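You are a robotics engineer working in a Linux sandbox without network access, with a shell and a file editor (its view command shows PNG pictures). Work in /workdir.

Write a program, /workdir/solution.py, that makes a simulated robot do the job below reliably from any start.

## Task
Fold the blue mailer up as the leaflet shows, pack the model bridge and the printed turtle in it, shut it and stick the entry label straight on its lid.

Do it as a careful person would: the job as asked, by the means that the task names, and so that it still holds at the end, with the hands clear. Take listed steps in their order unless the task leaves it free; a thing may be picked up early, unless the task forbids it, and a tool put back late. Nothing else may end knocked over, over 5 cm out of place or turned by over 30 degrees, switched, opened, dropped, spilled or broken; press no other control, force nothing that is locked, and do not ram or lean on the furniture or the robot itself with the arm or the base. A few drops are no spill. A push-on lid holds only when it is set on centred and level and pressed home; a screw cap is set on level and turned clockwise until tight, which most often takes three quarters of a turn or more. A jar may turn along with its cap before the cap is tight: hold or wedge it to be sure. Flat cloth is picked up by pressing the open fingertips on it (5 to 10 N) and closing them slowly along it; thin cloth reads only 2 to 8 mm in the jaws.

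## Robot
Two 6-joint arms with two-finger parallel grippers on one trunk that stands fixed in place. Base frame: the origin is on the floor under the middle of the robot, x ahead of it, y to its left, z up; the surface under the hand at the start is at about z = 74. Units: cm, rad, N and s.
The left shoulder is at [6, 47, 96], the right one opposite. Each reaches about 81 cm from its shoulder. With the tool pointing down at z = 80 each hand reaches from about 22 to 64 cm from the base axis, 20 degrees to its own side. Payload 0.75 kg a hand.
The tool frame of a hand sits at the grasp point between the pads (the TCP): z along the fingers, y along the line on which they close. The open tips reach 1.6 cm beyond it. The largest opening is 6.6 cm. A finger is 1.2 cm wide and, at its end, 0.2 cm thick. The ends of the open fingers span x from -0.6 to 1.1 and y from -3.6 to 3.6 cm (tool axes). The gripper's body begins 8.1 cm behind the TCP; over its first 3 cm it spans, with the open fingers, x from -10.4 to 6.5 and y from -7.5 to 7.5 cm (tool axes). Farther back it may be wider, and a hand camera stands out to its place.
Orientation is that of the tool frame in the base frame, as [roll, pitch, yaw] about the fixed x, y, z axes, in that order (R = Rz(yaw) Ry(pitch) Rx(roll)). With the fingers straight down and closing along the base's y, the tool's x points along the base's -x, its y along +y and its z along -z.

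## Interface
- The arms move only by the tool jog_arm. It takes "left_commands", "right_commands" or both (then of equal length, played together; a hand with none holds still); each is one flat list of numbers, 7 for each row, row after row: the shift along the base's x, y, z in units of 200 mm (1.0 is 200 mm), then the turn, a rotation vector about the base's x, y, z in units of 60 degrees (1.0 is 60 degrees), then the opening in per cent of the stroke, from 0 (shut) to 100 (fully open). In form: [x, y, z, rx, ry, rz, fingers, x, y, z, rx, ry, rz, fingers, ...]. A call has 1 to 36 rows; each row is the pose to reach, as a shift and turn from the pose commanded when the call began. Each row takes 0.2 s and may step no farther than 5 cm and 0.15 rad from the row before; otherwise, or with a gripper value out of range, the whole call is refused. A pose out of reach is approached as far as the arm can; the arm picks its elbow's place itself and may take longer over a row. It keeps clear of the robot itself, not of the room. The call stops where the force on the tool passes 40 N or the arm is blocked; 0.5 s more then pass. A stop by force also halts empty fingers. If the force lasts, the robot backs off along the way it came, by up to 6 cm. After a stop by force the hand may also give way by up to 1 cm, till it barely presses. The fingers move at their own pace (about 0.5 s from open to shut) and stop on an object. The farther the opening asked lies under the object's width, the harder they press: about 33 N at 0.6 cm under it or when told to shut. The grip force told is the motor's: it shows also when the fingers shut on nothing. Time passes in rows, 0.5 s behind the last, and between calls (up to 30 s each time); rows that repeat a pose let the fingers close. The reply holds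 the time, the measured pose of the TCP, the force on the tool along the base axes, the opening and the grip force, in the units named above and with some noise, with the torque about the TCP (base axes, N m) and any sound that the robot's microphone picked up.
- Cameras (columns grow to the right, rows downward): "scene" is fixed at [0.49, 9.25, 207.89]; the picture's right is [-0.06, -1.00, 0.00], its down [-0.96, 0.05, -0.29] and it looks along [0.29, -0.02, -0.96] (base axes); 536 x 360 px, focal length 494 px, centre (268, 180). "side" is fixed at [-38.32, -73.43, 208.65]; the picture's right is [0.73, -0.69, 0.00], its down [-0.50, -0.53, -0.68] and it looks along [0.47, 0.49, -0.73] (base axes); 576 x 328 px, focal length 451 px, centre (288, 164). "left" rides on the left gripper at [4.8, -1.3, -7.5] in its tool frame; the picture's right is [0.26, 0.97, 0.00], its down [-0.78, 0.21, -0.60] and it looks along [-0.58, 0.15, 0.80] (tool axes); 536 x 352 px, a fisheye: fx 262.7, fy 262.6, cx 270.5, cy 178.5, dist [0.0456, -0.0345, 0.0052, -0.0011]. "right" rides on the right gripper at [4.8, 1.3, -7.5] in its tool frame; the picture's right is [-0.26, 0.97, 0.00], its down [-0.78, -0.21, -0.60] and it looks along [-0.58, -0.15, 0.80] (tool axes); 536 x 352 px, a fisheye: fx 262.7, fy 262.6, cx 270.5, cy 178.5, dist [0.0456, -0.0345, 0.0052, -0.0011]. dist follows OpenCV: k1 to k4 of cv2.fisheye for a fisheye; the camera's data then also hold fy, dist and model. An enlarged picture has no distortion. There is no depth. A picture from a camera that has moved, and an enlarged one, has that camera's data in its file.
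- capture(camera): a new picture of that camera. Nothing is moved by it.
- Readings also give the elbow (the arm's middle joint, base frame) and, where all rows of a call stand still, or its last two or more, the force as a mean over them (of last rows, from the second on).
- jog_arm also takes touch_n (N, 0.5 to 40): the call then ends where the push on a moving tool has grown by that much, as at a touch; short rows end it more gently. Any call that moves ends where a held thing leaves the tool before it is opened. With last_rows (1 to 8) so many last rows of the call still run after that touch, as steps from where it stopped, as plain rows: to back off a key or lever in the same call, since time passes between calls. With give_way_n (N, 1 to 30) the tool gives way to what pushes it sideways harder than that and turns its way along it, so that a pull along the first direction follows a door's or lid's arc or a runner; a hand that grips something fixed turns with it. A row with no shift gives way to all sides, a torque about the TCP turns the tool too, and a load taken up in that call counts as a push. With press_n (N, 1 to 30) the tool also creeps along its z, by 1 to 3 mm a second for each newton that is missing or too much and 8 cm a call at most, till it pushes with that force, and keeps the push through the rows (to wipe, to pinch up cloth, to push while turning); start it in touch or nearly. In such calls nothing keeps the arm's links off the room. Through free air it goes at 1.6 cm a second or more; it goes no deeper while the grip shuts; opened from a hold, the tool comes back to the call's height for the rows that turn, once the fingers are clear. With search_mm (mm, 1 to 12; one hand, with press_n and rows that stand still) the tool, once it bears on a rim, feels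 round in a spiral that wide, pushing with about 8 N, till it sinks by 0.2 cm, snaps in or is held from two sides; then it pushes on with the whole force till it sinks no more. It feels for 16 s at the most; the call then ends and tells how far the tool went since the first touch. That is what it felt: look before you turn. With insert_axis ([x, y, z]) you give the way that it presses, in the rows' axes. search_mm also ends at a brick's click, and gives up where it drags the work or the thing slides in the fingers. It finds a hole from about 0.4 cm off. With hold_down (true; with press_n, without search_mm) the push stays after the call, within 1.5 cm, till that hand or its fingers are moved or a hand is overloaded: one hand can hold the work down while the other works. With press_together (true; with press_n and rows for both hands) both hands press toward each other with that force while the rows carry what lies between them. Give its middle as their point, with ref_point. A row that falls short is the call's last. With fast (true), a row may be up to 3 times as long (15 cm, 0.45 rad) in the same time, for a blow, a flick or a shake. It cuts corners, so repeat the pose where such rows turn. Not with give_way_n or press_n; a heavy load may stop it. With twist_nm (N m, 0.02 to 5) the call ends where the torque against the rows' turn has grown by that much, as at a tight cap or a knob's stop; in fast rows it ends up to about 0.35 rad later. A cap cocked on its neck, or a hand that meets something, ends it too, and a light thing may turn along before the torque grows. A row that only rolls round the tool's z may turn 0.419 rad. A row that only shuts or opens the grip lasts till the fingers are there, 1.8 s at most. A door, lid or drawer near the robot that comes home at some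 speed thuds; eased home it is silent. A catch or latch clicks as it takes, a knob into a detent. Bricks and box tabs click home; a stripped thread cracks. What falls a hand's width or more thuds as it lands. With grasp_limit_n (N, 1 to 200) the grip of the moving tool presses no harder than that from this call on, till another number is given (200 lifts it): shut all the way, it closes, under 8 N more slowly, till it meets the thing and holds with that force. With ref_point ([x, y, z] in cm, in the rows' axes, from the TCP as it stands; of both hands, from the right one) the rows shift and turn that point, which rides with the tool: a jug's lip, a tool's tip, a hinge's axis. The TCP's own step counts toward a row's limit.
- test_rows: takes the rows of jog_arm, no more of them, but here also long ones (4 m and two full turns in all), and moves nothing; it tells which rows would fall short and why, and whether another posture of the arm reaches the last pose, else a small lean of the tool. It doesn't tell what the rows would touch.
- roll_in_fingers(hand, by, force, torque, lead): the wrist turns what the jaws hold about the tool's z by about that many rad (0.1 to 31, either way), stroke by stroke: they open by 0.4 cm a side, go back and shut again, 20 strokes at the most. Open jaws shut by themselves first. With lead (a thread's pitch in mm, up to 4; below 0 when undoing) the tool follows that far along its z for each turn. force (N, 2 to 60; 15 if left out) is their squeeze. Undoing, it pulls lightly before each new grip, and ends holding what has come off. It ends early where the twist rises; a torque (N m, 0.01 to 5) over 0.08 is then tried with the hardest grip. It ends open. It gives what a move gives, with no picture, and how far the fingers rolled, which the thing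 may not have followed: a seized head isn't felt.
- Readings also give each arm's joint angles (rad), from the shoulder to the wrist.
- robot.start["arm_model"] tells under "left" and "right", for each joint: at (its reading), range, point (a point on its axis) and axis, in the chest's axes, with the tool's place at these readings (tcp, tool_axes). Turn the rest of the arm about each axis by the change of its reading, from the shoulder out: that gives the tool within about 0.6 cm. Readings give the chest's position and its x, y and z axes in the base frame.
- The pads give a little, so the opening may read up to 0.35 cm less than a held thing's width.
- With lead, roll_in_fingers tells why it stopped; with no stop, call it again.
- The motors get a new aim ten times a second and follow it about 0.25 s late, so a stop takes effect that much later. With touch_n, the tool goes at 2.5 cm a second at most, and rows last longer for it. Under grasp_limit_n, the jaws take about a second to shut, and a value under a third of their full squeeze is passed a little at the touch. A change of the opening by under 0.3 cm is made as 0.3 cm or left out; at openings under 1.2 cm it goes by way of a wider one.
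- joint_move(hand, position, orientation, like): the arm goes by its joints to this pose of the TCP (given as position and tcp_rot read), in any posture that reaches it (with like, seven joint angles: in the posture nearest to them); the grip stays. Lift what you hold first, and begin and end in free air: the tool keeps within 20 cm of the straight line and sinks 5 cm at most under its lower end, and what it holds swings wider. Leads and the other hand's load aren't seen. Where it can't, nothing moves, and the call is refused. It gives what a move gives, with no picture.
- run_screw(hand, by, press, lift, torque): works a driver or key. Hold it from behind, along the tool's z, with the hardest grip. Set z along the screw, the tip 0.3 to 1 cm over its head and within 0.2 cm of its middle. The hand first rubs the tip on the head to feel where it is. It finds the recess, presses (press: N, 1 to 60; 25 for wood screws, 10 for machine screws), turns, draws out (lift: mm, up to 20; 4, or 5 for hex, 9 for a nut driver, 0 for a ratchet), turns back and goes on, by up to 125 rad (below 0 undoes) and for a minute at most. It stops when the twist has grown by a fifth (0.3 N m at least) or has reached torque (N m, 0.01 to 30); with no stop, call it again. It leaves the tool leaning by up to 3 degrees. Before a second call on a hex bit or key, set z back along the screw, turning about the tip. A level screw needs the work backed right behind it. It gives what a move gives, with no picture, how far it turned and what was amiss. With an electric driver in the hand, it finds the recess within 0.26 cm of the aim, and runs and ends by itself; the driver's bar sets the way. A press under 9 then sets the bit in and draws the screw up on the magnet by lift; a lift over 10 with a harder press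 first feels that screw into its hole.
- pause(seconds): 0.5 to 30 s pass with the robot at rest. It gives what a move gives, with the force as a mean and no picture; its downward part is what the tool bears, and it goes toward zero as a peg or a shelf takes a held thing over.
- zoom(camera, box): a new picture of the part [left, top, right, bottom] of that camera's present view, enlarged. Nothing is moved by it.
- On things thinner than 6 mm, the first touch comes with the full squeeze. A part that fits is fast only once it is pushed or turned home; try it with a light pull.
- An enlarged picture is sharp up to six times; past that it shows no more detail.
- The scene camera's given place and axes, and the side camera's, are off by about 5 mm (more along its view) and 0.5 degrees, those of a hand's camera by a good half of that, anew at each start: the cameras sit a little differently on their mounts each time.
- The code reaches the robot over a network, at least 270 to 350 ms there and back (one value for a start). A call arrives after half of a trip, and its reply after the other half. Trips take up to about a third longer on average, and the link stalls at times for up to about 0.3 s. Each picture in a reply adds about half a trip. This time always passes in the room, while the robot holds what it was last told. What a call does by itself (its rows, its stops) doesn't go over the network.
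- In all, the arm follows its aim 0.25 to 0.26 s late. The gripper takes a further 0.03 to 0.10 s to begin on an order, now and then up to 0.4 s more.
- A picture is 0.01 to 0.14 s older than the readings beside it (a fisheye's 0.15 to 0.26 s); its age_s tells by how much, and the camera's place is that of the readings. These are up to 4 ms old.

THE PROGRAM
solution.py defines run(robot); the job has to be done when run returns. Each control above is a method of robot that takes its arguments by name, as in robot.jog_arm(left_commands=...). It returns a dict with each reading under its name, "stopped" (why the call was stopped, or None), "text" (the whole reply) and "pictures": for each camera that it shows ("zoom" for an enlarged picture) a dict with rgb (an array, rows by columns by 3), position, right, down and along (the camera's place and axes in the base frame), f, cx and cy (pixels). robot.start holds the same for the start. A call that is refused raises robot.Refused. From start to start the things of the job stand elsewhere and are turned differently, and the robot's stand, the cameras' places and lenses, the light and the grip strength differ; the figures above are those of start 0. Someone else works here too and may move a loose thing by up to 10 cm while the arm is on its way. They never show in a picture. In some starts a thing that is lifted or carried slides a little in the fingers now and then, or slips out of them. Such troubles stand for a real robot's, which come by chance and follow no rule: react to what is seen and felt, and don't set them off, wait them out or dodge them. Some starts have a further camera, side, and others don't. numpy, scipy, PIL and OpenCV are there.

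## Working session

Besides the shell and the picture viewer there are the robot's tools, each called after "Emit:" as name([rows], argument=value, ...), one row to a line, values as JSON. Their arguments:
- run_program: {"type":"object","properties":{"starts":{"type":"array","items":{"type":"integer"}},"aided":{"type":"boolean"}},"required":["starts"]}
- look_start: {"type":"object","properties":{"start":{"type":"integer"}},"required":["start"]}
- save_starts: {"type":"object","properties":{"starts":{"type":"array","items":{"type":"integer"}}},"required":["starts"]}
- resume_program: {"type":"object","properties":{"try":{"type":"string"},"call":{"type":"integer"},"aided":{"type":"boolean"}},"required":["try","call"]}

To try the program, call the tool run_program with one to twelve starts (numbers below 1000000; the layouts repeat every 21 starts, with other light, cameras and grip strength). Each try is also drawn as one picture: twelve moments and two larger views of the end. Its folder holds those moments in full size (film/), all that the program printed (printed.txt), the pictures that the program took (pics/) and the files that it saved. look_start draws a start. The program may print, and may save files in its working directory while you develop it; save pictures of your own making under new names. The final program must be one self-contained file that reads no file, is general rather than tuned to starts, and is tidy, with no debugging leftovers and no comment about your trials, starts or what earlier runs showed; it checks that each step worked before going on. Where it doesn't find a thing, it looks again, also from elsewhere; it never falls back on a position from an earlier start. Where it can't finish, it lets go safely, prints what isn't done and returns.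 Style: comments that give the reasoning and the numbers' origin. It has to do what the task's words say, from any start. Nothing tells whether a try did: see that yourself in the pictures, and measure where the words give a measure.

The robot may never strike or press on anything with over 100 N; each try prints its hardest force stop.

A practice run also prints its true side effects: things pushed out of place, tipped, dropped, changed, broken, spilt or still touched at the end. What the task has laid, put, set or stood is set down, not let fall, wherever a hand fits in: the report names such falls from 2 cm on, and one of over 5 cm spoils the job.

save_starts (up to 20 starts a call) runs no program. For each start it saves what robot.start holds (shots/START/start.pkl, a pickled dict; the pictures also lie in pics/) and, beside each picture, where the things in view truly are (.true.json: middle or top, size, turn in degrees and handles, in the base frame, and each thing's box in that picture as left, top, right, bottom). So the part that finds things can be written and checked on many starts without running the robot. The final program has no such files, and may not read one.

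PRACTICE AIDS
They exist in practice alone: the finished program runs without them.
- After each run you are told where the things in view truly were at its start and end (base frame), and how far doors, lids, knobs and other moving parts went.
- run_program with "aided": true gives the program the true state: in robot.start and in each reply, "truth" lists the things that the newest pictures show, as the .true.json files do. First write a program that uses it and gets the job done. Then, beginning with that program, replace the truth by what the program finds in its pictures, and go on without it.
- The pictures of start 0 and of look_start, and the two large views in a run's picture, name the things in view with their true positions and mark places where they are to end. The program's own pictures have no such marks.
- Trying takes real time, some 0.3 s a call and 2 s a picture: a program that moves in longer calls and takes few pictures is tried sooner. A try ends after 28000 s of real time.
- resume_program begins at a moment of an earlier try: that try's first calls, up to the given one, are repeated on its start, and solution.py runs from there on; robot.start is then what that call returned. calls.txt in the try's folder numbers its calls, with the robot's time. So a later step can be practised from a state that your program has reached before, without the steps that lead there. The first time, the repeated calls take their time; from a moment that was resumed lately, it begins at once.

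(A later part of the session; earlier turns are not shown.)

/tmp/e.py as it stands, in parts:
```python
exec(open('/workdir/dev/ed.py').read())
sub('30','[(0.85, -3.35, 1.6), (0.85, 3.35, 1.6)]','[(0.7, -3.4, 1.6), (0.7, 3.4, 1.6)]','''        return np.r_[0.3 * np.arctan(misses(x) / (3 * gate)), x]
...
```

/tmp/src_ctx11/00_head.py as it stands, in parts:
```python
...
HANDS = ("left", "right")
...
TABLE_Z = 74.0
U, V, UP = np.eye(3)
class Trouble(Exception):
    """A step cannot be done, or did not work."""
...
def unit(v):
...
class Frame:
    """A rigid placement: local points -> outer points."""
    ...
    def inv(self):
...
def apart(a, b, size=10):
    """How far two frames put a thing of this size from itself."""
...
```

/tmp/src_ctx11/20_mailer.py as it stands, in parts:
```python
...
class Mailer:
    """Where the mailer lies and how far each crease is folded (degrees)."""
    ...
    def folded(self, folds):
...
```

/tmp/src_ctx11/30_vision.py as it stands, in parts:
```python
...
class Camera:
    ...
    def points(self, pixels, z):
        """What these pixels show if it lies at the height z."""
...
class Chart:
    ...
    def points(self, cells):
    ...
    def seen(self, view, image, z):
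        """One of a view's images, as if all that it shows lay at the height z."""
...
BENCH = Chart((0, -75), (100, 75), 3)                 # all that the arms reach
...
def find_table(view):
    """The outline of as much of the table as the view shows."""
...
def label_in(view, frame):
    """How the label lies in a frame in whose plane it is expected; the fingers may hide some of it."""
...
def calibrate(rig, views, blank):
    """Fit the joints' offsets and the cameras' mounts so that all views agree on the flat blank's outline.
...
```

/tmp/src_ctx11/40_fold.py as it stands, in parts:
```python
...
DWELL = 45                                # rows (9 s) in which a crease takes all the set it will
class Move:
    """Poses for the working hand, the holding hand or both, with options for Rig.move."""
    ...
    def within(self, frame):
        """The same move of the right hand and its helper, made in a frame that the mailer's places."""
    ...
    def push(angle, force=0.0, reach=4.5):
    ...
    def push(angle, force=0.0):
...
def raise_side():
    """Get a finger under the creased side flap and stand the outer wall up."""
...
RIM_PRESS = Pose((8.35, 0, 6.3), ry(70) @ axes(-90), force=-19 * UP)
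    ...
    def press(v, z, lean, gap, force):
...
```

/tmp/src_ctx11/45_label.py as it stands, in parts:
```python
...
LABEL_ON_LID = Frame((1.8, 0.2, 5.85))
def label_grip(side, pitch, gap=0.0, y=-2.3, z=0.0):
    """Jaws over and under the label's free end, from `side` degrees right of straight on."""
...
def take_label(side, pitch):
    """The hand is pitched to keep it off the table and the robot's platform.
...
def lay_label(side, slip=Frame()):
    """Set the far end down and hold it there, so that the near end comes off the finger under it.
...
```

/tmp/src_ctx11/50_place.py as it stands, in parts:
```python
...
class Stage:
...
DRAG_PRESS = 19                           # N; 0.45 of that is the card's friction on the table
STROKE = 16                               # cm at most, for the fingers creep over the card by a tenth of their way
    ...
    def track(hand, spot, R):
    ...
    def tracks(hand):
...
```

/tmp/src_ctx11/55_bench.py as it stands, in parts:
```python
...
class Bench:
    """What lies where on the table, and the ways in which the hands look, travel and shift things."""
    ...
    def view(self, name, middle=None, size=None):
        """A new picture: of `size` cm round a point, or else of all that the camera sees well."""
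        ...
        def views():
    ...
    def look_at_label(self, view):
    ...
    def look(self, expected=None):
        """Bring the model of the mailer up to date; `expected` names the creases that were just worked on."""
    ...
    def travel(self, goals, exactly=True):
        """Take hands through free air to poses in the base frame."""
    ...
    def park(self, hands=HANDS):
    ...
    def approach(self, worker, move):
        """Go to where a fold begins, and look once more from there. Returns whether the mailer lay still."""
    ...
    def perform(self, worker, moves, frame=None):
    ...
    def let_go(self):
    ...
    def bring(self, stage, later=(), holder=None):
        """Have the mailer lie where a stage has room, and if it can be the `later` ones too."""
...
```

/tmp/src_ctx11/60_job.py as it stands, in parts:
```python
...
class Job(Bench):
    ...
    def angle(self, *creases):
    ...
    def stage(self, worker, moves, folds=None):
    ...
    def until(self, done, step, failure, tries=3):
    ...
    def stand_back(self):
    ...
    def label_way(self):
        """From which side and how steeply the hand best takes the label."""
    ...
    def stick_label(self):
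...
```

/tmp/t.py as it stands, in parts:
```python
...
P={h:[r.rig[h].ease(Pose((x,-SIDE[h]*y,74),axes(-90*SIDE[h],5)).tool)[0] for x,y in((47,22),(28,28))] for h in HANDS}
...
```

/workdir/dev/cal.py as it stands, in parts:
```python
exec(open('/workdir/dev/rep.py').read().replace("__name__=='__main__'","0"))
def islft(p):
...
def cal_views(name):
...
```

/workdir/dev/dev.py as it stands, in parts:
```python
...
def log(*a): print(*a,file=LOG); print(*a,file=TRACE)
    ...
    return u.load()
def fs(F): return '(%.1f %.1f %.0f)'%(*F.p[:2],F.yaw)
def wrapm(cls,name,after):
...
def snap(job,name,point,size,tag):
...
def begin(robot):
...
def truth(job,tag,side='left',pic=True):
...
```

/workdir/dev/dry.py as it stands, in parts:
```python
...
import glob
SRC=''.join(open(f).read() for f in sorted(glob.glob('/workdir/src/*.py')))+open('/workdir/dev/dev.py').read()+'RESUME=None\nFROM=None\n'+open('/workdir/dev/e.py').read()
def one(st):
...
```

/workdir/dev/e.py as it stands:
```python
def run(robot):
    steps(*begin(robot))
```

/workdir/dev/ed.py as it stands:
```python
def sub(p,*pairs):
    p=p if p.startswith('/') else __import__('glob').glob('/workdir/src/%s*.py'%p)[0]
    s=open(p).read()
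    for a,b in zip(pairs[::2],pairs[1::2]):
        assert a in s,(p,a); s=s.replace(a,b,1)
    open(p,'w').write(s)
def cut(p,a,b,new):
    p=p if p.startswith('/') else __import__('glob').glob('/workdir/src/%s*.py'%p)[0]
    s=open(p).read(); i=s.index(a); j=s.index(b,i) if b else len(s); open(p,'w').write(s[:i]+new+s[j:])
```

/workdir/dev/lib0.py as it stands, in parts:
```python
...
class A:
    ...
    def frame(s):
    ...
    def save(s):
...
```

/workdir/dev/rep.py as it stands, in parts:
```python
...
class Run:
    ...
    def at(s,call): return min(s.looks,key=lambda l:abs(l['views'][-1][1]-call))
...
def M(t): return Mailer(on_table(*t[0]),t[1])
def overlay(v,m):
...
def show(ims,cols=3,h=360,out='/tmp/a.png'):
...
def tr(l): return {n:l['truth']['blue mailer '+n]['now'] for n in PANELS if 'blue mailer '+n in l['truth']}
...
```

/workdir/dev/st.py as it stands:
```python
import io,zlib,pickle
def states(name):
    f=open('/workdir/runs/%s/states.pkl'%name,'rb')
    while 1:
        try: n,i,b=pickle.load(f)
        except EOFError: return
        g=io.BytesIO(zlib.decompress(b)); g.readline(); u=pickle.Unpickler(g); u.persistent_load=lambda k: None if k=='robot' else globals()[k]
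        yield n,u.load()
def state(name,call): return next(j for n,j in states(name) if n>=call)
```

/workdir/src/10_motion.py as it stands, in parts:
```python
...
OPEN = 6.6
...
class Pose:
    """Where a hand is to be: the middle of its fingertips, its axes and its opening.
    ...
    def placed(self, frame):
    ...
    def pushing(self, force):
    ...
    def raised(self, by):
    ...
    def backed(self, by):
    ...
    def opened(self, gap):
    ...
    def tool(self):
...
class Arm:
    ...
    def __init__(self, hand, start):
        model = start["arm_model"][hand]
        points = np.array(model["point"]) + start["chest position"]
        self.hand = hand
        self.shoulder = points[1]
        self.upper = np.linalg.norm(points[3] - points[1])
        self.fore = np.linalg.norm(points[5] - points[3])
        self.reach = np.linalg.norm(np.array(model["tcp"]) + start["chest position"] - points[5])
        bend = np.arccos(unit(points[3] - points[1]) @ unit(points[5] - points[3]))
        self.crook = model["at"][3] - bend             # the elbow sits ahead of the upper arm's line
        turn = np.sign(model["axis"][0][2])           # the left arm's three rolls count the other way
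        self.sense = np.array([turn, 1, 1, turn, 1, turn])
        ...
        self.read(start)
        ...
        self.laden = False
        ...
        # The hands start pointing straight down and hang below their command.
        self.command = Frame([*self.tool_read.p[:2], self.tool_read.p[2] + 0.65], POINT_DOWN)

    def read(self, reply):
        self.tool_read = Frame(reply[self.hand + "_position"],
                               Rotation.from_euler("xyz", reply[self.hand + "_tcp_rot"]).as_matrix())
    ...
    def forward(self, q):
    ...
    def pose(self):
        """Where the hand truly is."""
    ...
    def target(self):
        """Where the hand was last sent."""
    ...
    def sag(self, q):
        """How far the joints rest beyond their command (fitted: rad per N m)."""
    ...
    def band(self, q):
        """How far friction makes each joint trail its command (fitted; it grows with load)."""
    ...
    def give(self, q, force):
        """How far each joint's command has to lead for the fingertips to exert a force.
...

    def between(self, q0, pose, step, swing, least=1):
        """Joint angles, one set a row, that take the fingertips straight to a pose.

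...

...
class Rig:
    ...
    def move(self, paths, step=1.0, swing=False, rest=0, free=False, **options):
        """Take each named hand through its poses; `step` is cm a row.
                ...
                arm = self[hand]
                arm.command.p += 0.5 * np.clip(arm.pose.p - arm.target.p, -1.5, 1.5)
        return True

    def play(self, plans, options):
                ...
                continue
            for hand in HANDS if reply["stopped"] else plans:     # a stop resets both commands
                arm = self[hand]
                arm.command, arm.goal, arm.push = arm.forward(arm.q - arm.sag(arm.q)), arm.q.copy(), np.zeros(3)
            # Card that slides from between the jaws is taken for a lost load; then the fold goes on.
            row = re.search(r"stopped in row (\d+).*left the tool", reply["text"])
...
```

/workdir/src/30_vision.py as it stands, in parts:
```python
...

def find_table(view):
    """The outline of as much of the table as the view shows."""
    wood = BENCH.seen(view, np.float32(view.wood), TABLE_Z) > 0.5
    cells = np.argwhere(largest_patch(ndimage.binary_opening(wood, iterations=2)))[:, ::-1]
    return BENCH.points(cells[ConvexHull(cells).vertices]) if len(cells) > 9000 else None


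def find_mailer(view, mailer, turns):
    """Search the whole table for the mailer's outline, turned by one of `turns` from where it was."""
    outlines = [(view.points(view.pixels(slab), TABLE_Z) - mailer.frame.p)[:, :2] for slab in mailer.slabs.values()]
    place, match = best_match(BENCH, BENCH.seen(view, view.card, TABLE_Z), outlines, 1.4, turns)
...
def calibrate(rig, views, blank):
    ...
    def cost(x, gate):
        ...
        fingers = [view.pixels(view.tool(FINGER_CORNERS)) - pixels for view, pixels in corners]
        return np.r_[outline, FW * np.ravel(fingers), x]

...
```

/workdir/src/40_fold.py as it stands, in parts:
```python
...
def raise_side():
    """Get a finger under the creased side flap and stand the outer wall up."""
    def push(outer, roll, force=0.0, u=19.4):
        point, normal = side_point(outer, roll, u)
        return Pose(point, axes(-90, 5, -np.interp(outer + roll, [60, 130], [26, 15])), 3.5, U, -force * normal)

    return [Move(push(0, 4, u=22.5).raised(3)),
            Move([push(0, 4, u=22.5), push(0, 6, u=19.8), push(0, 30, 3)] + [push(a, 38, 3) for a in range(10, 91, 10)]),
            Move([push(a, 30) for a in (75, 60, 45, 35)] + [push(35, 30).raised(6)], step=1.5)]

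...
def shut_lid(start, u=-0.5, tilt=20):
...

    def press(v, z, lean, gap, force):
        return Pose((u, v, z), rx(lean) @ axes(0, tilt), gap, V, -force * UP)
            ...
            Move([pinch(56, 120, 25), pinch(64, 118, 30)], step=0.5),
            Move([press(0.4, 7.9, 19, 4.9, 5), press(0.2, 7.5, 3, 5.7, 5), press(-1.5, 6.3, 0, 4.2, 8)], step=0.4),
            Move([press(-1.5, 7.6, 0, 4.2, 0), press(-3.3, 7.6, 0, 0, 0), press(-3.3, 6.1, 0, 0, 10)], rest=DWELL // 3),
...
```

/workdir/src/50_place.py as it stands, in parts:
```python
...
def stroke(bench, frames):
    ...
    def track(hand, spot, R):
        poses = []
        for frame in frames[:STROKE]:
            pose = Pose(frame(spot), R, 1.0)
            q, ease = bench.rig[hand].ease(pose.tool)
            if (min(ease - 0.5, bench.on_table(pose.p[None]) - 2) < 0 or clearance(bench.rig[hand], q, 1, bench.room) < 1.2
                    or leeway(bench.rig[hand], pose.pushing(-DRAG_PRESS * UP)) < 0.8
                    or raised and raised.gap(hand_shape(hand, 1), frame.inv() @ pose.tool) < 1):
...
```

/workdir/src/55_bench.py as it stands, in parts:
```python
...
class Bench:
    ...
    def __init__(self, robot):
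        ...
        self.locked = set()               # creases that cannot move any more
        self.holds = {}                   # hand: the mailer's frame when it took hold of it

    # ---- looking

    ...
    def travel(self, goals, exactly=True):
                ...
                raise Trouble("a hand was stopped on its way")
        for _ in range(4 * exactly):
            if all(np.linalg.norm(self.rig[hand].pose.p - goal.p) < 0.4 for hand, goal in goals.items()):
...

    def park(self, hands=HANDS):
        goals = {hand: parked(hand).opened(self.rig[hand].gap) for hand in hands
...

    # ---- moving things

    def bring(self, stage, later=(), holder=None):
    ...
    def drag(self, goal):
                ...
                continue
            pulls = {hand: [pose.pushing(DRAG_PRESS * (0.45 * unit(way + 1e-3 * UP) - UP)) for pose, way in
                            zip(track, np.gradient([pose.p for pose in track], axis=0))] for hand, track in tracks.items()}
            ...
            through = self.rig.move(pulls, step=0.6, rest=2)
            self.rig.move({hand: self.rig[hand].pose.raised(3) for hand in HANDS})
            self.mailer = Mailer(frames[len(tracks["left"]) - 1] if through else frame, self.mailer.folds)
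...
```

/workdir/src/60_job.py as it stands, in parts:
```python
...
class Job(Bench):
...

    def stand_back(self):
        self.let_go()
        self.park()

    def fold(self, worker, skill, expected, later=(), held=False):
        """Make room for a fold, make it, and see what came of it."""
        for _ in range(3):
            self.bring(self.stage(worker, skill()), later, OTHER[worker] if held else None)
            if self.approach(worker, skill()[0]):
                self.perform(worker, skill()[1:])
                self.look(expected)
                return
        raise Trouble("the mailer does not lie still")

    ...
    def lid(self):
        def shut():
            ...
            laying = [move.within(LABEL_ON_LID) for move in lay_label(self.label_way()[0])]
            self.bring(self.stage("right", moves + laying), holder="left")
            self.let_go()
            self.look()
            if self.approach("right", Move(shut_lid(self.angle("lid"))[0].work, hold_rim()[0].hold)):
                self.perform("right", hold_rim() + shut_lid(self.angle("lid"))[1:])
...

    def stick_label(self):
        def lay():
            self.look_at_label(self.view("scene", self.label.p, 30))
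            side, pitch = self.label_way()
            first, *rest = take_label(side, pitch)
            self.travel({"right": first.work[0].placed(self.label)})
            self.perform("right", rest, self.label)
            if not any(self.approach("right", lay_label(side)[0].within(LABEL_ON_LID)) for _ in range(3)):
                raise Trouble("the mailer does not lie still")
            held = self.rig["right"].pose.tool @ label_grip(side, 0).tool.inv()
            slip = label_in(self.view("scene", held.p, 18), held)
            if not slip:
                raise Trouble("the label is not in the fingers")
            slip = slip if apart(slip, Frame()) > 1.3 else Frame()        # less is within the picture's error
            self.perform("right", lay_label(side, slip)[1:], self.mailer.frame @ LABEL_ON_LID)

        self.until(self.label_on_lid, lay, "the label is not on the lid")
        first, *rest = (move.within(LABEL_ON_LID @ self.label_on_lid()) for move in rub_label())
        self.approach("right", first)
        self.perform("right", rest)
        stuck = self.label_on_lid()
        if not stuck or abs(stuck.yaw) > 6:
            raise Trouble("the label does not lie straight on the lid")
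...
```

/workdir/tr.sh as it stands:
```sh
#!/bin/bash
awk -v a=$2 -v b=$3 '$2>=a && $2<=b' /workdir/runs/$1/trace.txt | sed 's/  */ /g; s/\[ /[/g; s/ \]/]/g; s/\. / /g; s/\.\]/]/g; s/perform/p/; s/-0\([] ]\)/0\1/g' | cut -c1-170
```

View /tmp/a.png

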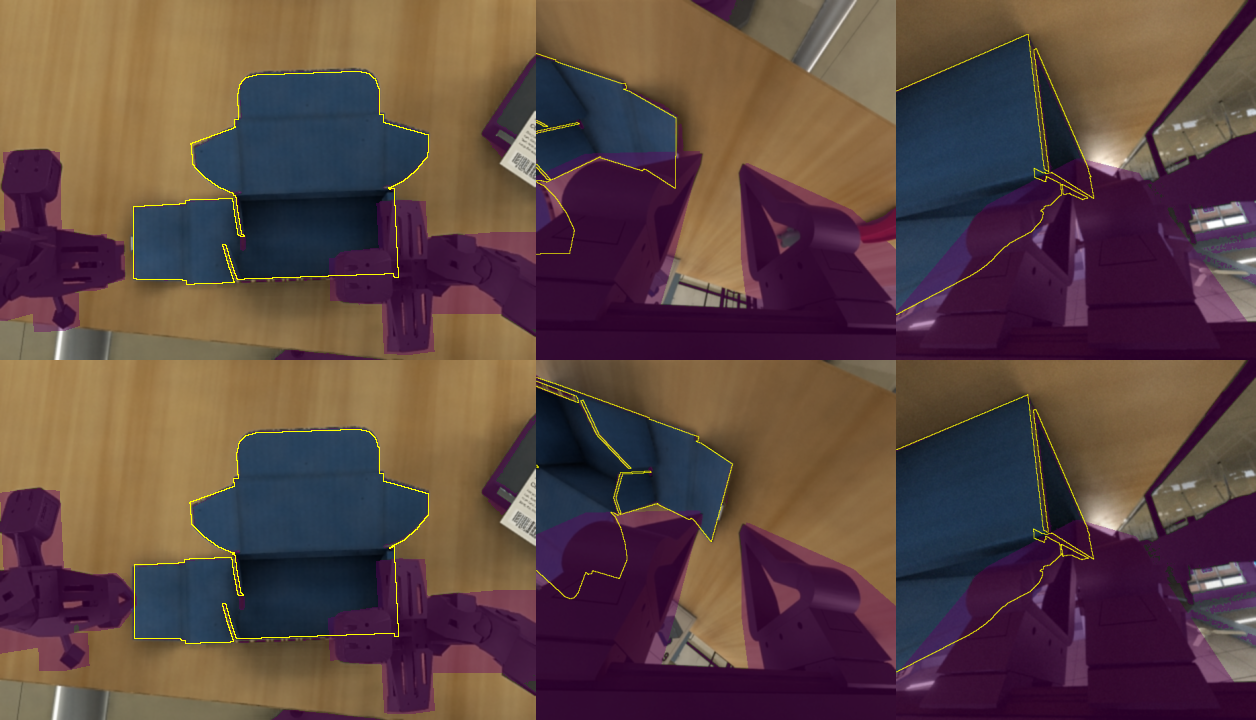

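```bash
cd /workdir; cat > /tmp/k.py <<'E'
exec(open('/workdir/dev/cal.py').read().split("if __name__=='__main__':\n  ims")[0])
r,l0,cv=cal_views('083_start11'); ims=[]
b,m=calibrate(r.rig,cv,M(l0['guess']).frame); cal=({h:(r.rig[h].offsets,r.rig[h].mount) for h in HANDS},r.rig.scene_mount)
print(cal,l0['cal'],b.p,b.yaw,l0['fit'][0],[v.name for v in cv])
for c in (361,371):
  l=r.at(c); m=M(l['fit']).folded(tr(l)); print(l['fit'][1]['left inner wall'])
  for k in (0,1):
    if k: l['cal']=cal; m=Mailer(b@M(l0['fit']).frame.inv()@m.frame,m.folds)
    v=r.views(l)[1]; ims.append(overlay(v,m)[60:330,40:340])
show(ims,4,300)
E
python3 /tmp/k.py
```

```text
({'left': (array([ 0.  , -0.01,  0.01, -0.02,  0.01, -0.05]), array([-0.02, -0.02, -0.39, -0.  ,  0.  ,  0.  ])), 'right': (array([ 0.  ,  0.  , -0.  , -0.01,  0.02,  0.02]), array([ 0.35, -0.26, -0.21, -0.  , -0.  ,  0.  ]))}, array([-0.06,  0.14, -0.74, -0.  , -0.  , -0.  ])) ({'left': (array([-0.  , -0.01,  0.01, -0.02,  0.01, -0.05]), array([ 0.02, -0.03, -0.16, -0.  ,  0.  ,  0.  ])), 'right': (array([-0.  ,  0.  , -0.  , -0.  ,  0.02,  0.01]), array([ 0.19, -0.26, -0.04,  0.  , -0.  , -0.  ]))}, array([-0.11,  0.09, -0.68,  0.  , -0.  , -0.01])) [41.81  7.94 74.  ] 46.44416391180365 (np.float64(42.183470491122485), np.float64(7.931039020724343), np.float64(46.598972529280644)) ['scene', 'left', 'left', 'left', 'left', 'left', 'left', 'left', 'left', 'right', 'right', 'right', 'right', 'right', 'right', 'right', 'right']
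20.70005559467019
33.2406409098733
```

View /tmp/a.png

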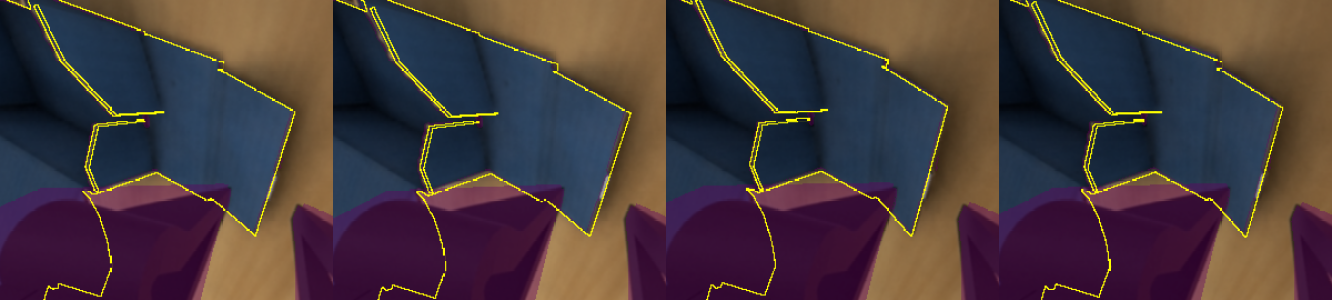

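```bash
cd /workdir; cat > /tmp/k.py <<'E'
exec(open('/workdir/dev/rep.py').read().replace("__name__=='__main__'","0")); exec(open('/workdir/dev/st.py').read())
D={}
for name in ('083_start0','083_start4','083_start6','083_start11'):
    S=list(states(name)); stops=[int(l.split()[1]) for l in open('runs/%s/log.txt'%name) if l.startswith('  !!') and ('stopped' in l or 'reach' in l)]
    print(name,stops)
    for h in HANDS:
        acc=np.zeros(3); last=None; rows=[]; prevgoal=None
        for n,j in S:
            a=j.rig[h]; key=(*a.command.p,*a.goal)
            if key==last: continue
            last=key; sh=a.command.p-a.forward(a.goal-a.sag(a.goal)+a.drag*a.band(a.goal)+a.give(a.goal,a.push)).p
            e=a.pose.p-a.target.p; rep=prevgoal is not None and np.allclose(prevgoal,a.goal); prevgoal=a.goal
            rows.append(dict(n=n,acc=acc.copy(),e=e,free=np.abs(sh).max()>1e-6,rep=rep,push=a.push,F=a.force,goal=a.goal,q=a.q,drag=a.drag,seg=sum(n>=s for s in stops),p=a.target.p,arm=a)); acc+=sh
        D[name,h]=rows
pickle.dump(D,open('/tmp/D.pkl','wb'))
im=np.full((8*110,1300,3),255,np.uint8)
for k,(key,rows) in enumerate(D.items()):
    y0=55+110*k; cv2.line(im,(0,y0),(1300,y0),(0,0,0)); cv2.line(im,(0,y0-40),(1300,y0-40),(200,200,200)); cv2.line(im,(0,y0+40),(1300,y0+40),(200,200,200)); cv2.putText(im,str(key),(1100,y0-42),0,.35,(0,0,0))
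    for i,c in enumerate(((255,0,0),(0,160,0),(0,0,255))):
        cv2.polylines(im,[np.int32([(2*r['n'],y0-40*r['acc'][i]) for r in rows])],False,c)
    for r in rows:
        if r['free'] and not r['rep']: cv2.circle(im,(2*r['n'],int(y0-40*(r['acc'][2]+r['e'][2]))),2,(0,0,255),-1)
Image.fromarray(im).save('/tmp/a.png')
E
python3 /tmp/k.py
```

```text
083_start0 [306, 413, 457]
083_start4 []
083_start6 [170, 323]
083_start11 [436, 472]
```

View /tmp/a.png

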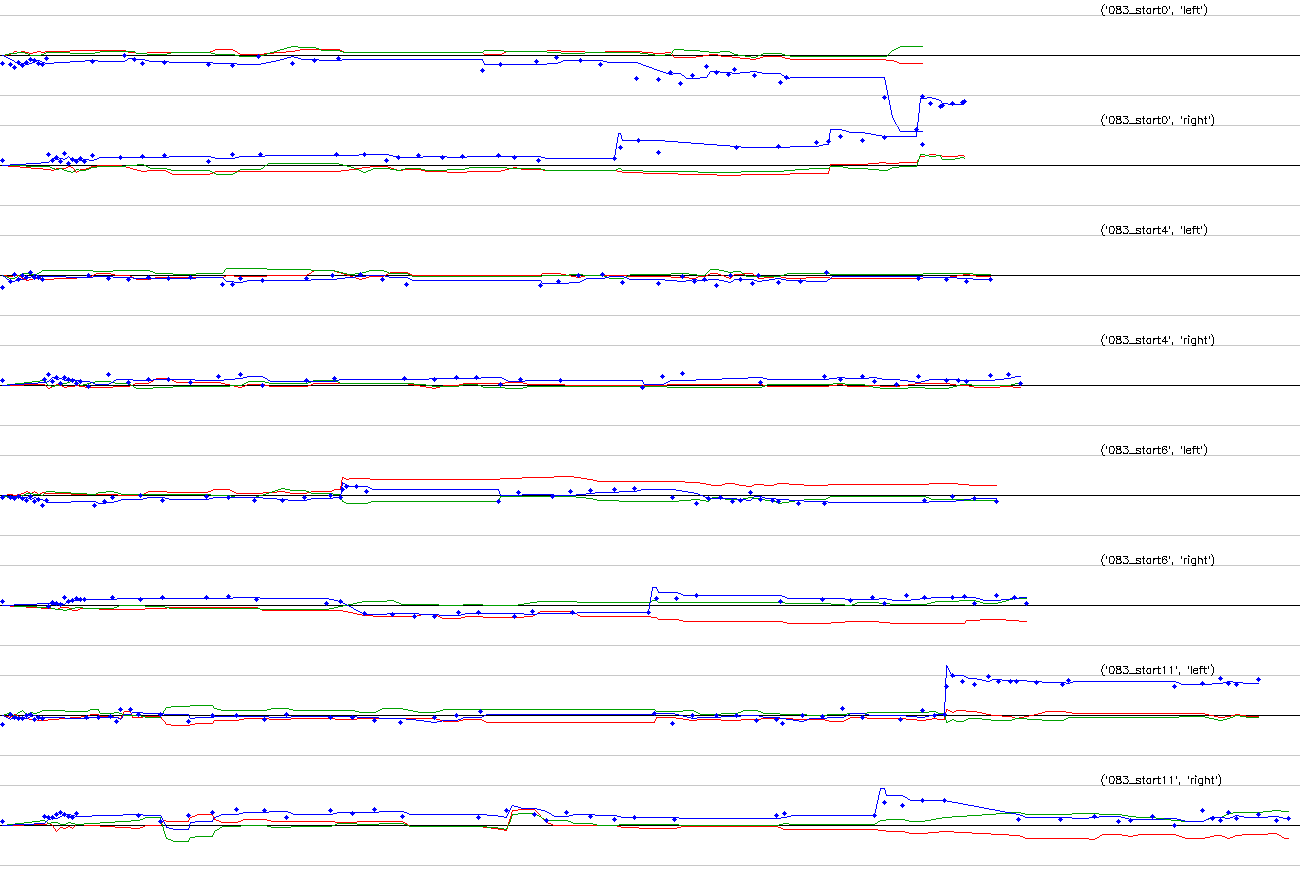

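```bash
cd /workdir; python3 - <<'E'
exec(open('dev/ed.py').read())
sub('30','FW=1\n','','FW * np.ravel','np.ravel')
cut('30','def find_table','def find_mailer','''def find_table(view):
    """The outline of as much of the table as the view shows; what lies on it may cut it into patches."""
    wood = BENCH.seen(view, np.float32(view.wood), TABLE_Z) > 0.5
    patches = ndimage.label(ndimage.binary_opening(wood, iterations=2))[0]
    sizes = np.bincount(patches[patches > 0], minlength=1)
    cells = np.argwhere(sizes[patches] > 0.15 * sizes.max())[:, ::-1]
    return BENCH.points(cells[ConvexHull(cells).vertices]) if len(cells) > 9000 else None


''')
sub('10','''POINT_DOWN)

    def read''','''POINT_DOWN)
        self.doubt = 0.7                              # the share of a miss that is put down to that guess

    def read''',
'''                arm.command.p += 0.5 * np.clip(arm.pose.p - arm.target.p, -1.5, 1.5)
''','''                miss = arm.pose.p - arm.target.p
                if np.linalg.norm(miss) > 0.9:        # more than friction explains
                    arm.doubt = 0.7
                arm.command.p += arm.doubt * np.clip(miss, -2, 2)
                arm.doubt = max(0.2, 0.65 * arm.doubt)
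''',
'''            for hand in HANDS if reply["stopped"] else plans:     # a stop resets both commands
                arm = self[hand]
                arm.command, arm.goal, arm.push = arm.forward(arm.q - arm.sag(arm.q)), arm.q.copy(), np.zeros(3)
''','''            for hand, arm in self.arms.items():
                if reply["stopped"]:                  # that resets both commands
                    arm.halt(np.zeros(3))
                elif f"{hand} hand out of reach" in reply["text"]:
                    arm.halt(arm.push)
''',
'''    def between(self''','''    def halt(self, push):
        """Guess the command of an arm that has not got to where it was sent."""
        self.command = self.forward(self.q - self.sag(self.q) + self.give(self.q, push))
        self.goal, self.push, self.doubt = self.q.copy(), push, 0.7

    def between(self''')
cut('55','        for _ in range(4 * exactly)','    def park','''        for _ in range(3 * exactly):
            if not any(self.rig[hand].doubt > 0.25 and np.linalg.norm(self.rig[hand].pose.p - goal.p) > 0.4
                       for hand, goal in goals.items()):
                break
            self.rig.move(goals, rest=1, free=True)

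''')
cut('55','            pulls = {hand','            self.rig.move({hand: self.rig[hand].pose.raised(3)','''            self.rig.move({hand: [track[0].raised(0), track[0].pushing(-DRAG_PRESS * UP)] for hand, track in tracks.items()})
            through = self.rig.move(tracks, step=0.6, rest=2)
''')
sub('50','''        poses = []
        for frame in frames[:STROKE]:
            pose = Pose(frame(spot), R, 1.0)
''','''        poses = []
        for frame, way in zip(frames[:STROKE], np.gradient([frame(spot) for frame in frames], axis=0)):
            pose = Pose(frame(spot), R, 1.0, force=DRAG_PRESS * (0.45 * unit(way + 1e-3 * UP) - UP))
''','pose.pushing(-DRAG_PRESS * UP)) < 0.8','pose) < 0.8')
cut('40','            Move([press(0.4, 7.9, 19','\n\n','''            Move([press(0.4, 7.9, 11, 4.4, 8), press(0.2, 7.5, 0, 5.5, 8), press(-1.5, 6.3, force=8)], step=0.4),
            Move([press(-1.5, 7.6), press(-3.3, 7.6), press(-3.3, 6.1, force=10)], rest=DWELL // 3),
            Move(hold=[RIM_PRESS.raised(0.3), RIM_PRESS.raised(1).backed(3)]),
            Move(press(-3.3, 13))]''')
sub('40','def press(v, z, lean, gap, force):','def press(v, z, lean=0, gap=4.8, force=0):')
E
cat > dev/x.py <<'E'
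def run(robot):
    robot,job=begin(robot); rig=job.rig
    M=raise_side(); h='left'; P=M[1].work
    def sn(t):
        snap(job,h,rig[h].pose.p,9,t); truth(job,'s'+t,h)
    for i,p in enumerate(P[:6]):
        job.perform(h,[Move(p)]); sn(str(i))
E
./mk.sh dev/x.py 083_start11:@361
```

```text
resume runs/083_start11 call 361
```

Emit:
resume_program(try="083_start11", call=361, aided=true)

```text
start 11: the program ran to its end; ended at 825 s after 18 calls; force stops 0; side effects: cp box front is still touched; cp box left inner is still touched; picture: runs/087_start11/film.png
truly, at the start (base frame, cm): blue mailer middle [42.2, 7.8, 74.1], turned 46.0 degrees; model bridge middle [53.2, 36.7, 74.9], turned 54.0 degrees; blue mailer inside top [42.0, 8.1, 74.3], turned 46.0 degrees; printed turtle middle [62.5, 12.3, 74.8], turned -155.0 degrees; entry label middle [47.5, -19.5, 81.5], turned -125.0 degrees; blue mailer left wall top middle [31.9, -2.9, 74.1], turned to -0.0 degrees (shut 90.0, open 0.0); blue mailer left inner wall middle [29.8, -5.2, 74.1], turned to 0.0 degrees (shut 90.0, open 0.0); blue mailer left front ear middle [40.3, -4.9, 74.1], turned to -0.0 degrees (shut 90.0, open 0.0); blue mailer left outer wall middle [34.1, -0.6, 74.1], turned to -0.0 degrees (shut 90.0, open 0.0); blue mailer left back ear middle [29.7, 5.3, 74.1], turned to 0.0 degrees (shut 90.0, open 0.0); blue mailer front wall middle [47.6, 2.6, 74.1], turned to 0.0 degrees (shut 90.0, open 0.0); label feeder middle [51.4, -22.2, 77.7], turned -125.0 degrees; blue mailer back wall middle [36.8, 13.0, 74.1], turned to -0.0 degrees (shut 90.0, open 0.0); blue mailer left lid wing middle [24.8, 11.0, 74.1], turned to 0.0 degrees (shut 90.0, open 0.0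); blue mailer right lid wing middle [38.3, 25.1, 74.1], turned to 0.0 degrees (shut 90.0, open 0.0); blue mailer lid middle [31.5, 18.1, 74.1], turned to -0.0 degrees (shut 90.0, open 0.0)
truly, at the end (base frame, cm): blue mailer middle [38.8, 4.9, 74.1], turned -88.0 degrees; model bridge middle [38.2, 51.5, 74.9], turned 179.0 degrees; blue mailer inside top [39.2, 5.0, 74.3], turned -88.0 degrees; printed turtle middle [47.3, 45.3, 74.8], turned 0.0 degrees; entry label middle [47.5, -19.5, 81.5], turned -125.0 degrees; blue mailer front wall middle [34.1, 4.8, 77.0], turned to 89.0 degrees (shut 90.0, open 0.0); blue mailer left inner wall middle [38.3, 20.3, 78.9], turned to 42.2 degrees (shut 90.0, open 0.0); blue mailer right front ear middle [36.3, -3.7, 76.9], turned to 89.4 degrees (shut 90.0, open 0.0); blue mailer right inner wall middle [39.0, -3.2, 77.1], turned to 93.7 degrees (shut 90.0, open 0.0); blue mailer right wall top middle [39.0, -3.6, 79.9], turned to 85.6 degrees (shut 90.0, open 0.0); blue mailer left wall top middle [38.3, 19.5, 75.9], turned to 20.5 degrees (shut 90.0, open 0.0); blue mailer right outer wall middle [39.0, -3.9, 77.0], turned to 89.5 degrees (shut 90.0, open 0.0); blue mailer left outer wall middle [38.4, 16.5, 74.9], turned to 16.2 degrees (shut 90.0, open 0.0); blue mailer left front ear middle [35.7, 13.9, 76.9], turned to 72.9 degrees (shut 90.0, open 0.0); blue mailer right back ear middle [41.7, -3.5, 76.9], turned to 89.4 degrees (shut 90.0, open 0.0); blue mailer left back ear middle [41.2, 13.3, 76.9], turned to 94.7 degrees (shut 90.0, open 0.0)
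truly, parts that move: blue mailer left wall top turns from 90 (shut) to 0 (open) degrees: -0 at the start, -0.2 to 20.5 on the way, 20.5 at the end; blue mailer left inner wall turns from 90 (shut) to 0 (open) degrees: 0 at the start, 0 to 42.2 on the way, 42.2 at the end; blue mailer left front ear turns from 90 (shut) to 0 (open) degrees: -0 at the start, -20.4 to 159.1 on the way, 72.9 at the end; blue mailer left outer wall turns from 90 (shut) to 0 (open) degrees: -0 at the start, -0.1 to 16.2 on the way, 16.2 at the end; blue mailer left back ear turns from 90 (shut) to 0 (open) degrees: 0 at the start, -78.9 to 161.7 on the way, 94.7 at the end; blue mailer front wall turns from 90 (shut) to 0 (open) degrees: 0 at the start, -0.1 to 145.5 on the way, 89 at the end; blue mailer back wall turns from 90 (shut) to 0 (open) degrees: -0 at the start, -0 to 161.3 on the way, 88.6 at the end; blue mailer left lid wing turns from 90 (shut) to 0 (open) degrees: 0 at the start, 0 to 44.8 on the way, 19 at the end
```

```bash
cd /workdir; d=$(ls -d runs/*|tail -1); cat $d/trace.txt | sed 's/  */ /g; s/|.*//' | cut -c1-120; python3 mont.py /tmp/a.png 3 0.7 $d/v[0-5].png
```

```text
 m 362 f l [-20.9 0. 1.3] e[-0. -0.1 -0. ] F[-1 -2 3] g3.5 
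 T 364 s0 fw=90 liw=17 lwt=1 bw=89 low=0 lfe=70 tilt 0
 m 365 f l [-18.2 0. 1.3] e[0. 0. 0.] F[-1 -3 3] g3.5 
 T 367 s1 liw=17 fw=90 lwt=1 low=0 bw=89 lfe=70 tilt 0
 m 368 f l [-17.3 -0. 2.9] e[0. 0.3 0.2] F[ 0 0 -5] g3.5 
 T 370 s2 liw=25 fw=90 lwt=5 low=5 lfe=70 bw=89 tilt 0
 m 371 f l [-16.4 0. 5.1] e[0.3 0. 0.2] F[-1 2 -6] g3.5 
 T 373 s3 liw=32 fw=90 lwt=10 low=10 lfe=70 lbe=95 tilt 0
 m 374 f l [-15.6 0. 6.6] e[ 0.2 -0.1 0. ] F[ 0 1 -6] g3.5 
 T 376 s4 liw=37 fw=89 lwt=14 low=14 lfe=71 lbe=95 tilt 0
 m 377 f l [-14.4 -0. 8. ] e[ 0.1 -0.1 0. ] F[-1 0 -7] g3.5 
 T 379 s5 fw=89 liw=42 lwt=20 low=16 lfe=73 lbe=95 tilt 0
```

View /tmp/a.png

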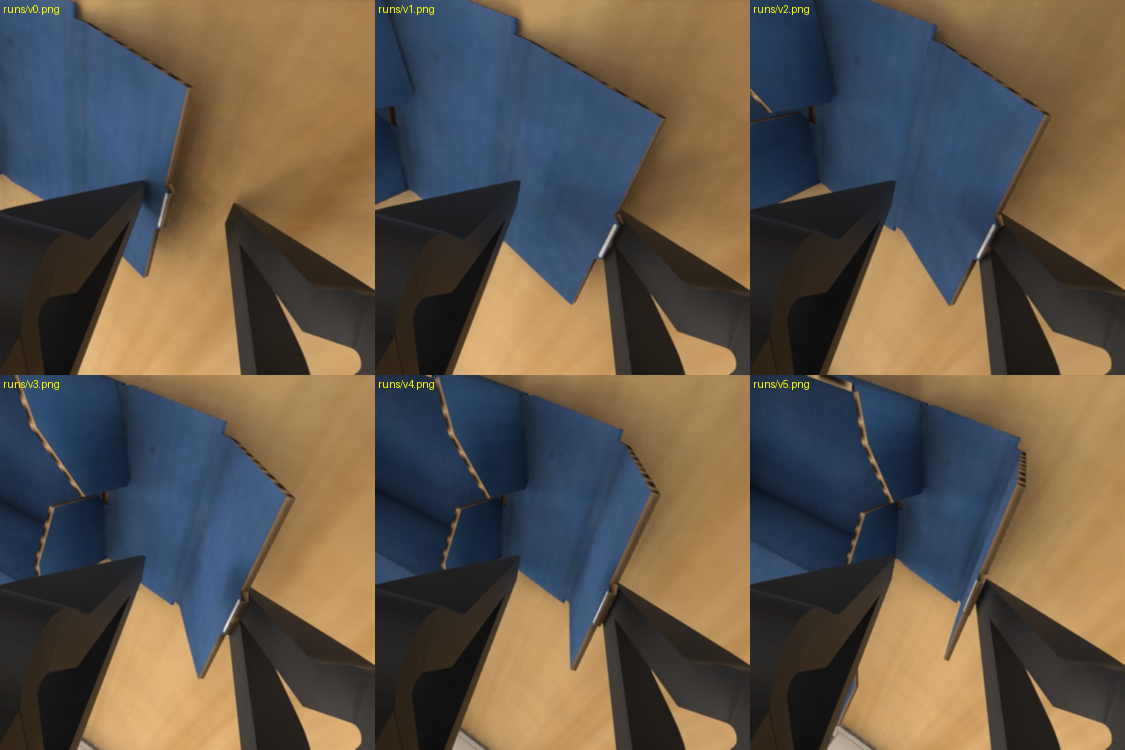

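```bash
cd /workdir; python3 - <<'E'
exec(open('dev/ed.py').read())
sub('40','force=0.0, u=19.4)','force=0.0, u=19.1)','[60, 130], [26, 15]','[30, 60, 130], [30, 26, 15]',
'''            Move([push(0, 4, u=22.5), push(0, 6, u=19.8), push(0, 30, 3)] + [push(a, 38, 3) for a in range(10, 91, 10)]),
''','''            Move([push(0, 4, u=22.5), push(0, 4, u=22), push(0, 6, u=19.4), push(0, 12, u=19.2)]),
            Move([push(0, 30, 3)] + [push(a, 38, 3) for a in range(10, 91, 10)]),
''')
E
grep -h -E '^  (!!|P) ' runs/083_start{11,6,0}/log.txt | grep -v 'heard: click$'| cut -c1-170; ./tr.sh 083_start6 160 172;  ./tr.sh 083_start0 409 417; ./tr.sh 083_start11 466 484
```

```text
  P 386 Once more: the left side wall does not stay up.
  !! 436 stopped in row 20 (left hand): the held thing left the tool; the commanded pose is now the measured one
  !! 472 stopped in row 27 (left hand): the held thing left the tool; the commanded pose is now the measured one
  P 472 Once more: a hand was stopped on its way.
  !! 170 stopped in row 8 (left hand): the held thing left the tool; the commanded pose is now the measured one
  P 170 Once more: a hand was stopped on its way.
  !! 323 heard: click stopped in row 4 (left hand): the held thing left the tool; the commanded pose is now the measured one
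  !! 306 stopped in row 4 (left hand): the held thing left the tool; the commanded pose is now the measured one
  !! 413 stopped in row 24 (right hand): FORCE at 40 N 
  !! 457 stopped in row 9 (right hand): FORCE at 40 N 
  P 470 Once more: the left hand finds no free way to [ 28. -43.  82.].
  P 481 Once more: the left hand finds no free way to [ 30. -42.  82.].
 L 160 (41.1 -0.4 -91) a0.95 e(0.2 0.2 -0) lfe=86/88
 m 162 f r [2.3 -4.9 8.4] e[-0.1 0.1 0] F[0 0 -5] g4.0
 m 163 f r [49.8 -13.6 22] e[-0.1 0 -0.1] F[0 1 -4] g4.0
 m 165 f l [-27.3 -13.4 3.5] e[0.1 0.1 0.1] F[1 4 -4] g4.7
 m 167 f l [-27.5 -13.3 0.4] e[0 0 0] F[2 1 3] g4.7
 m 168 f l [-27.5 -13.3 0.5] e[-0.1 -0.1 -0.1] F[1 2 5] g2.5
 m 169 f l [-27.5 -13.3 2.5] e[-0.1 -0.1 -0.1] F[0 -1 -4] g2.5
 !! 170 stopped in row 8 (left hand): the held thing left the tool; the commanded pose is now the measured one
 m 170 f l [-41.3 -8.1 5.7] e[0 0 0] F[0 -1 0] g0.0
 P 170 Once more: a hand was stopped on its way.
 m 171 f l [-50.2 -14.6 22] e[0.1 -0.1 -0.2] F[0 0 -4] g0.0
 l 411 (30.4 -16.4 -115) a0.99 e(0.1 -0.2 -0)
 m 412 f l [-2.6 -4.8 3.4] e[-0.1 0.2 0.4] F[-5 -8 23] g0.2 | r [3.5 13.2 11.1] e[0.1 0.2 0] F[1 -2 3] g0.2
 !! 413 stopped in row 24 (right hand): FORCE at 40 N 
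 m 414 f l [-2.6 -4.8 3.4] e[0 0.2 0.4] F[-2 -2 27] g0.2
 m 414 f l [-2.6 -4.8 3.4] e[0 0.2 0.4] F[-2 -2 27] g0.2 | r [3.7 11.4 12] e[-0.1 -0.2 0.1] F[-2 -2 14] g0.2
 m 415 f l [-2.6 -4.8 3.4] e[-0.1 0.2 0.3] F[-4 -6 26] g0.2 | r [10 12.5 14.3] e[0.2 0.2 -0.3] F[-1 4 -5] g3.0
 l 466 (40.9 6.1 -83) a0.98 e(0.0 0.0 -0)
 m 467 f l [-38.4 9.9 3.5] e[0.1 -0.1 0] F[-1 -5 2] g6.2
 m 469 f l [-38.7 10.1 0.4] e[-0.1 -0.2 0.1] F[1 1 3] g6.2
 m 470 f l [-38.7 10.1 0.4] e[-0.1 -0.2 0.1] F[-1 1 3] g3.4
 m 471 f l [-38.7 10.1 2.4] e[0 0 -0.1] F[1 2 -5] g3.4
 !! 472 stopped in row 27 (left hand): the held thing left the tool; the commanded pose is now the measured one
 m 472 f l [3.9 -0.1 8] e[0 0 0] F[-7 -5 -1] g0.0
 P 472 Once more: a hand was stopped on its way.
 m 473 f l [-45.2 -8.8 22] e[-0.1 -0.1 -0.5] F[0 5 0] g0.0
 l 475 (40.9 6.1 -83) a0.98 e(0.0 -0.0 -0)
 m 476 f l [4.2 -0.1 3.5] e[0.1 0.1 0] F[-7 -4 2] g6.4
 m 478 f l [4.4 -0.5 0.4] e[0.1 0 0.9] F[-5 -2 18] g6.4
 m 479 f l [4.4 -0.5 0.4] e[0.1 0.2 0.6] F[-3 -2 15] g3.5
 m 480 f l [4.4 -0.5 2.5] e[-0.2 0 -0.2] F[1 1 -5] g3.5
 m 481 f l [3.9 0.1 8.2] e[-0.1 0 -0.2] F[2 1 -4] g3.5
 l 483 (41.1 4.4 -82) a0.96 e(-0.2 -0.1 -0)
 m 484 f l [3.9 0.1 0.7] e[0.1 -0.2 0.3] F[-1 -1 9] g3.5
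```

```bash
cd /workdir; python3 - <<'E'
exec(open('dev/ed.py').read())
sub('60','''    def stand_back(self):
        self.let_go()
        self.park()

''','')
sub('55','''    # ---- moving things
''','''    def stand_back(self):
        """Get the hands clear after a step has been broken off; only the label stays in the fingers."""
        for hand, arm in self.rig.arms.items():
            if arm.laden:
                self.rig.move({hand: arm.target.raised(TABLE_Z + 0.5 - arm.target.p[2])}, touch_n=15)
                arm.laden = False
            if hand not in self.holds and arm.gap < 1 and not (hand == "right" and self.label_side is not None):
                self.rig.move({hand: arm.pose.opened(min(arm.read_gap + 1.5, OPEN))}, rest=2, grasp_limit_n=200)
        self.let_go()
        self.park()

    # ---- moving things
''','''when it took hold of it
''','''when it took hold of it
        self.label_side = None            # from which side the right hand holds the label, while it does
''')
sub('60','''            self.bring(self.stage("right", moves + laying), holder="left")
            self.let_go()
            self.look()
''','''            if self.angle("lid") < 0:                 # else the lid is in the way of a hold on the front wall
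                self.bring(self.stage("right", moves + laying), holder="left")
                self.let_go()
                self.look()
''')
cut('60','    def stick_label','        self.until(self.label_on_lid','''    def stick_label(self):
        def take():
            self.look_at_label(self.view("scene", self.label.p, 30))
            side, pitch = self.label_way()
            first, *rest = take_label(side, pitch)
            self.travel({"right": first.work[0].placed(self.label)})
            self.perform("right", rest, self.label)
            return side

        def lay():
            side = self.label_side = take() if self.label_side is None else self.label_side
            if not any(self.approach("right", lay_label(side)[0].within(LABEL_ON_LID)) for _ in range(3)):
                raise Trouble("the mailer does not lie still")
            held = self.rig["right"].pose.tool @ label_grip(side, 0).tool.inv()
            slip = label_in(self.view("scene", held.p, 18), held)
            self.label_side = None
            if not slip:
                raise Trouble("the label is not in the fingers")
            slip = slip if apart(slip, Frame()) > 1.3 else Frame()        # less is within the picture's error
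            self.perform("right", lay_label(side, slip)[1:], self.mailer.frame @ LABEL_ON_LID)

''')
sub('/workdir/dev/dev.py','def fs(F)','Arm.doubt=.3; Bench.label_side=None\ndef fs(F)')
E
./mk.sh; cat dryall.sh; ./dryall.sh 3 5 | cut -c1-200
```

```text
#!/bin/bash
cd /workdir; export OMP_NUM_THREADS=1
L=${@:-$(seq 0 20)}
[ -z "$SHOW" ] && echo $L | tr ' ' '\n' | xargs -P 2 -I{} sh -c 'python3 dev/dry.py {} > /tmp/dry_{}.txt 2>&1'
for s in $L; do f=/tmp/dry_$s.txt; echo "$s: d$(grep -c ' drag' $f) s$(grep -c '  slide' $f) c$(grep -c carried $f) r$(grep -c 'Once more' $f) $(tail -1 $f | cut -c1-200 | sed 's/== 14: /OK /') $(grep 'Once more' $f | head -1 | cut -c18-)"; done
3: d3 s9 c3 r0 OK call 522, 1062 s sim, 51 real 
5: d3 s9 c3 r0 OK call 560, 1172 s sim, 66 real 
```

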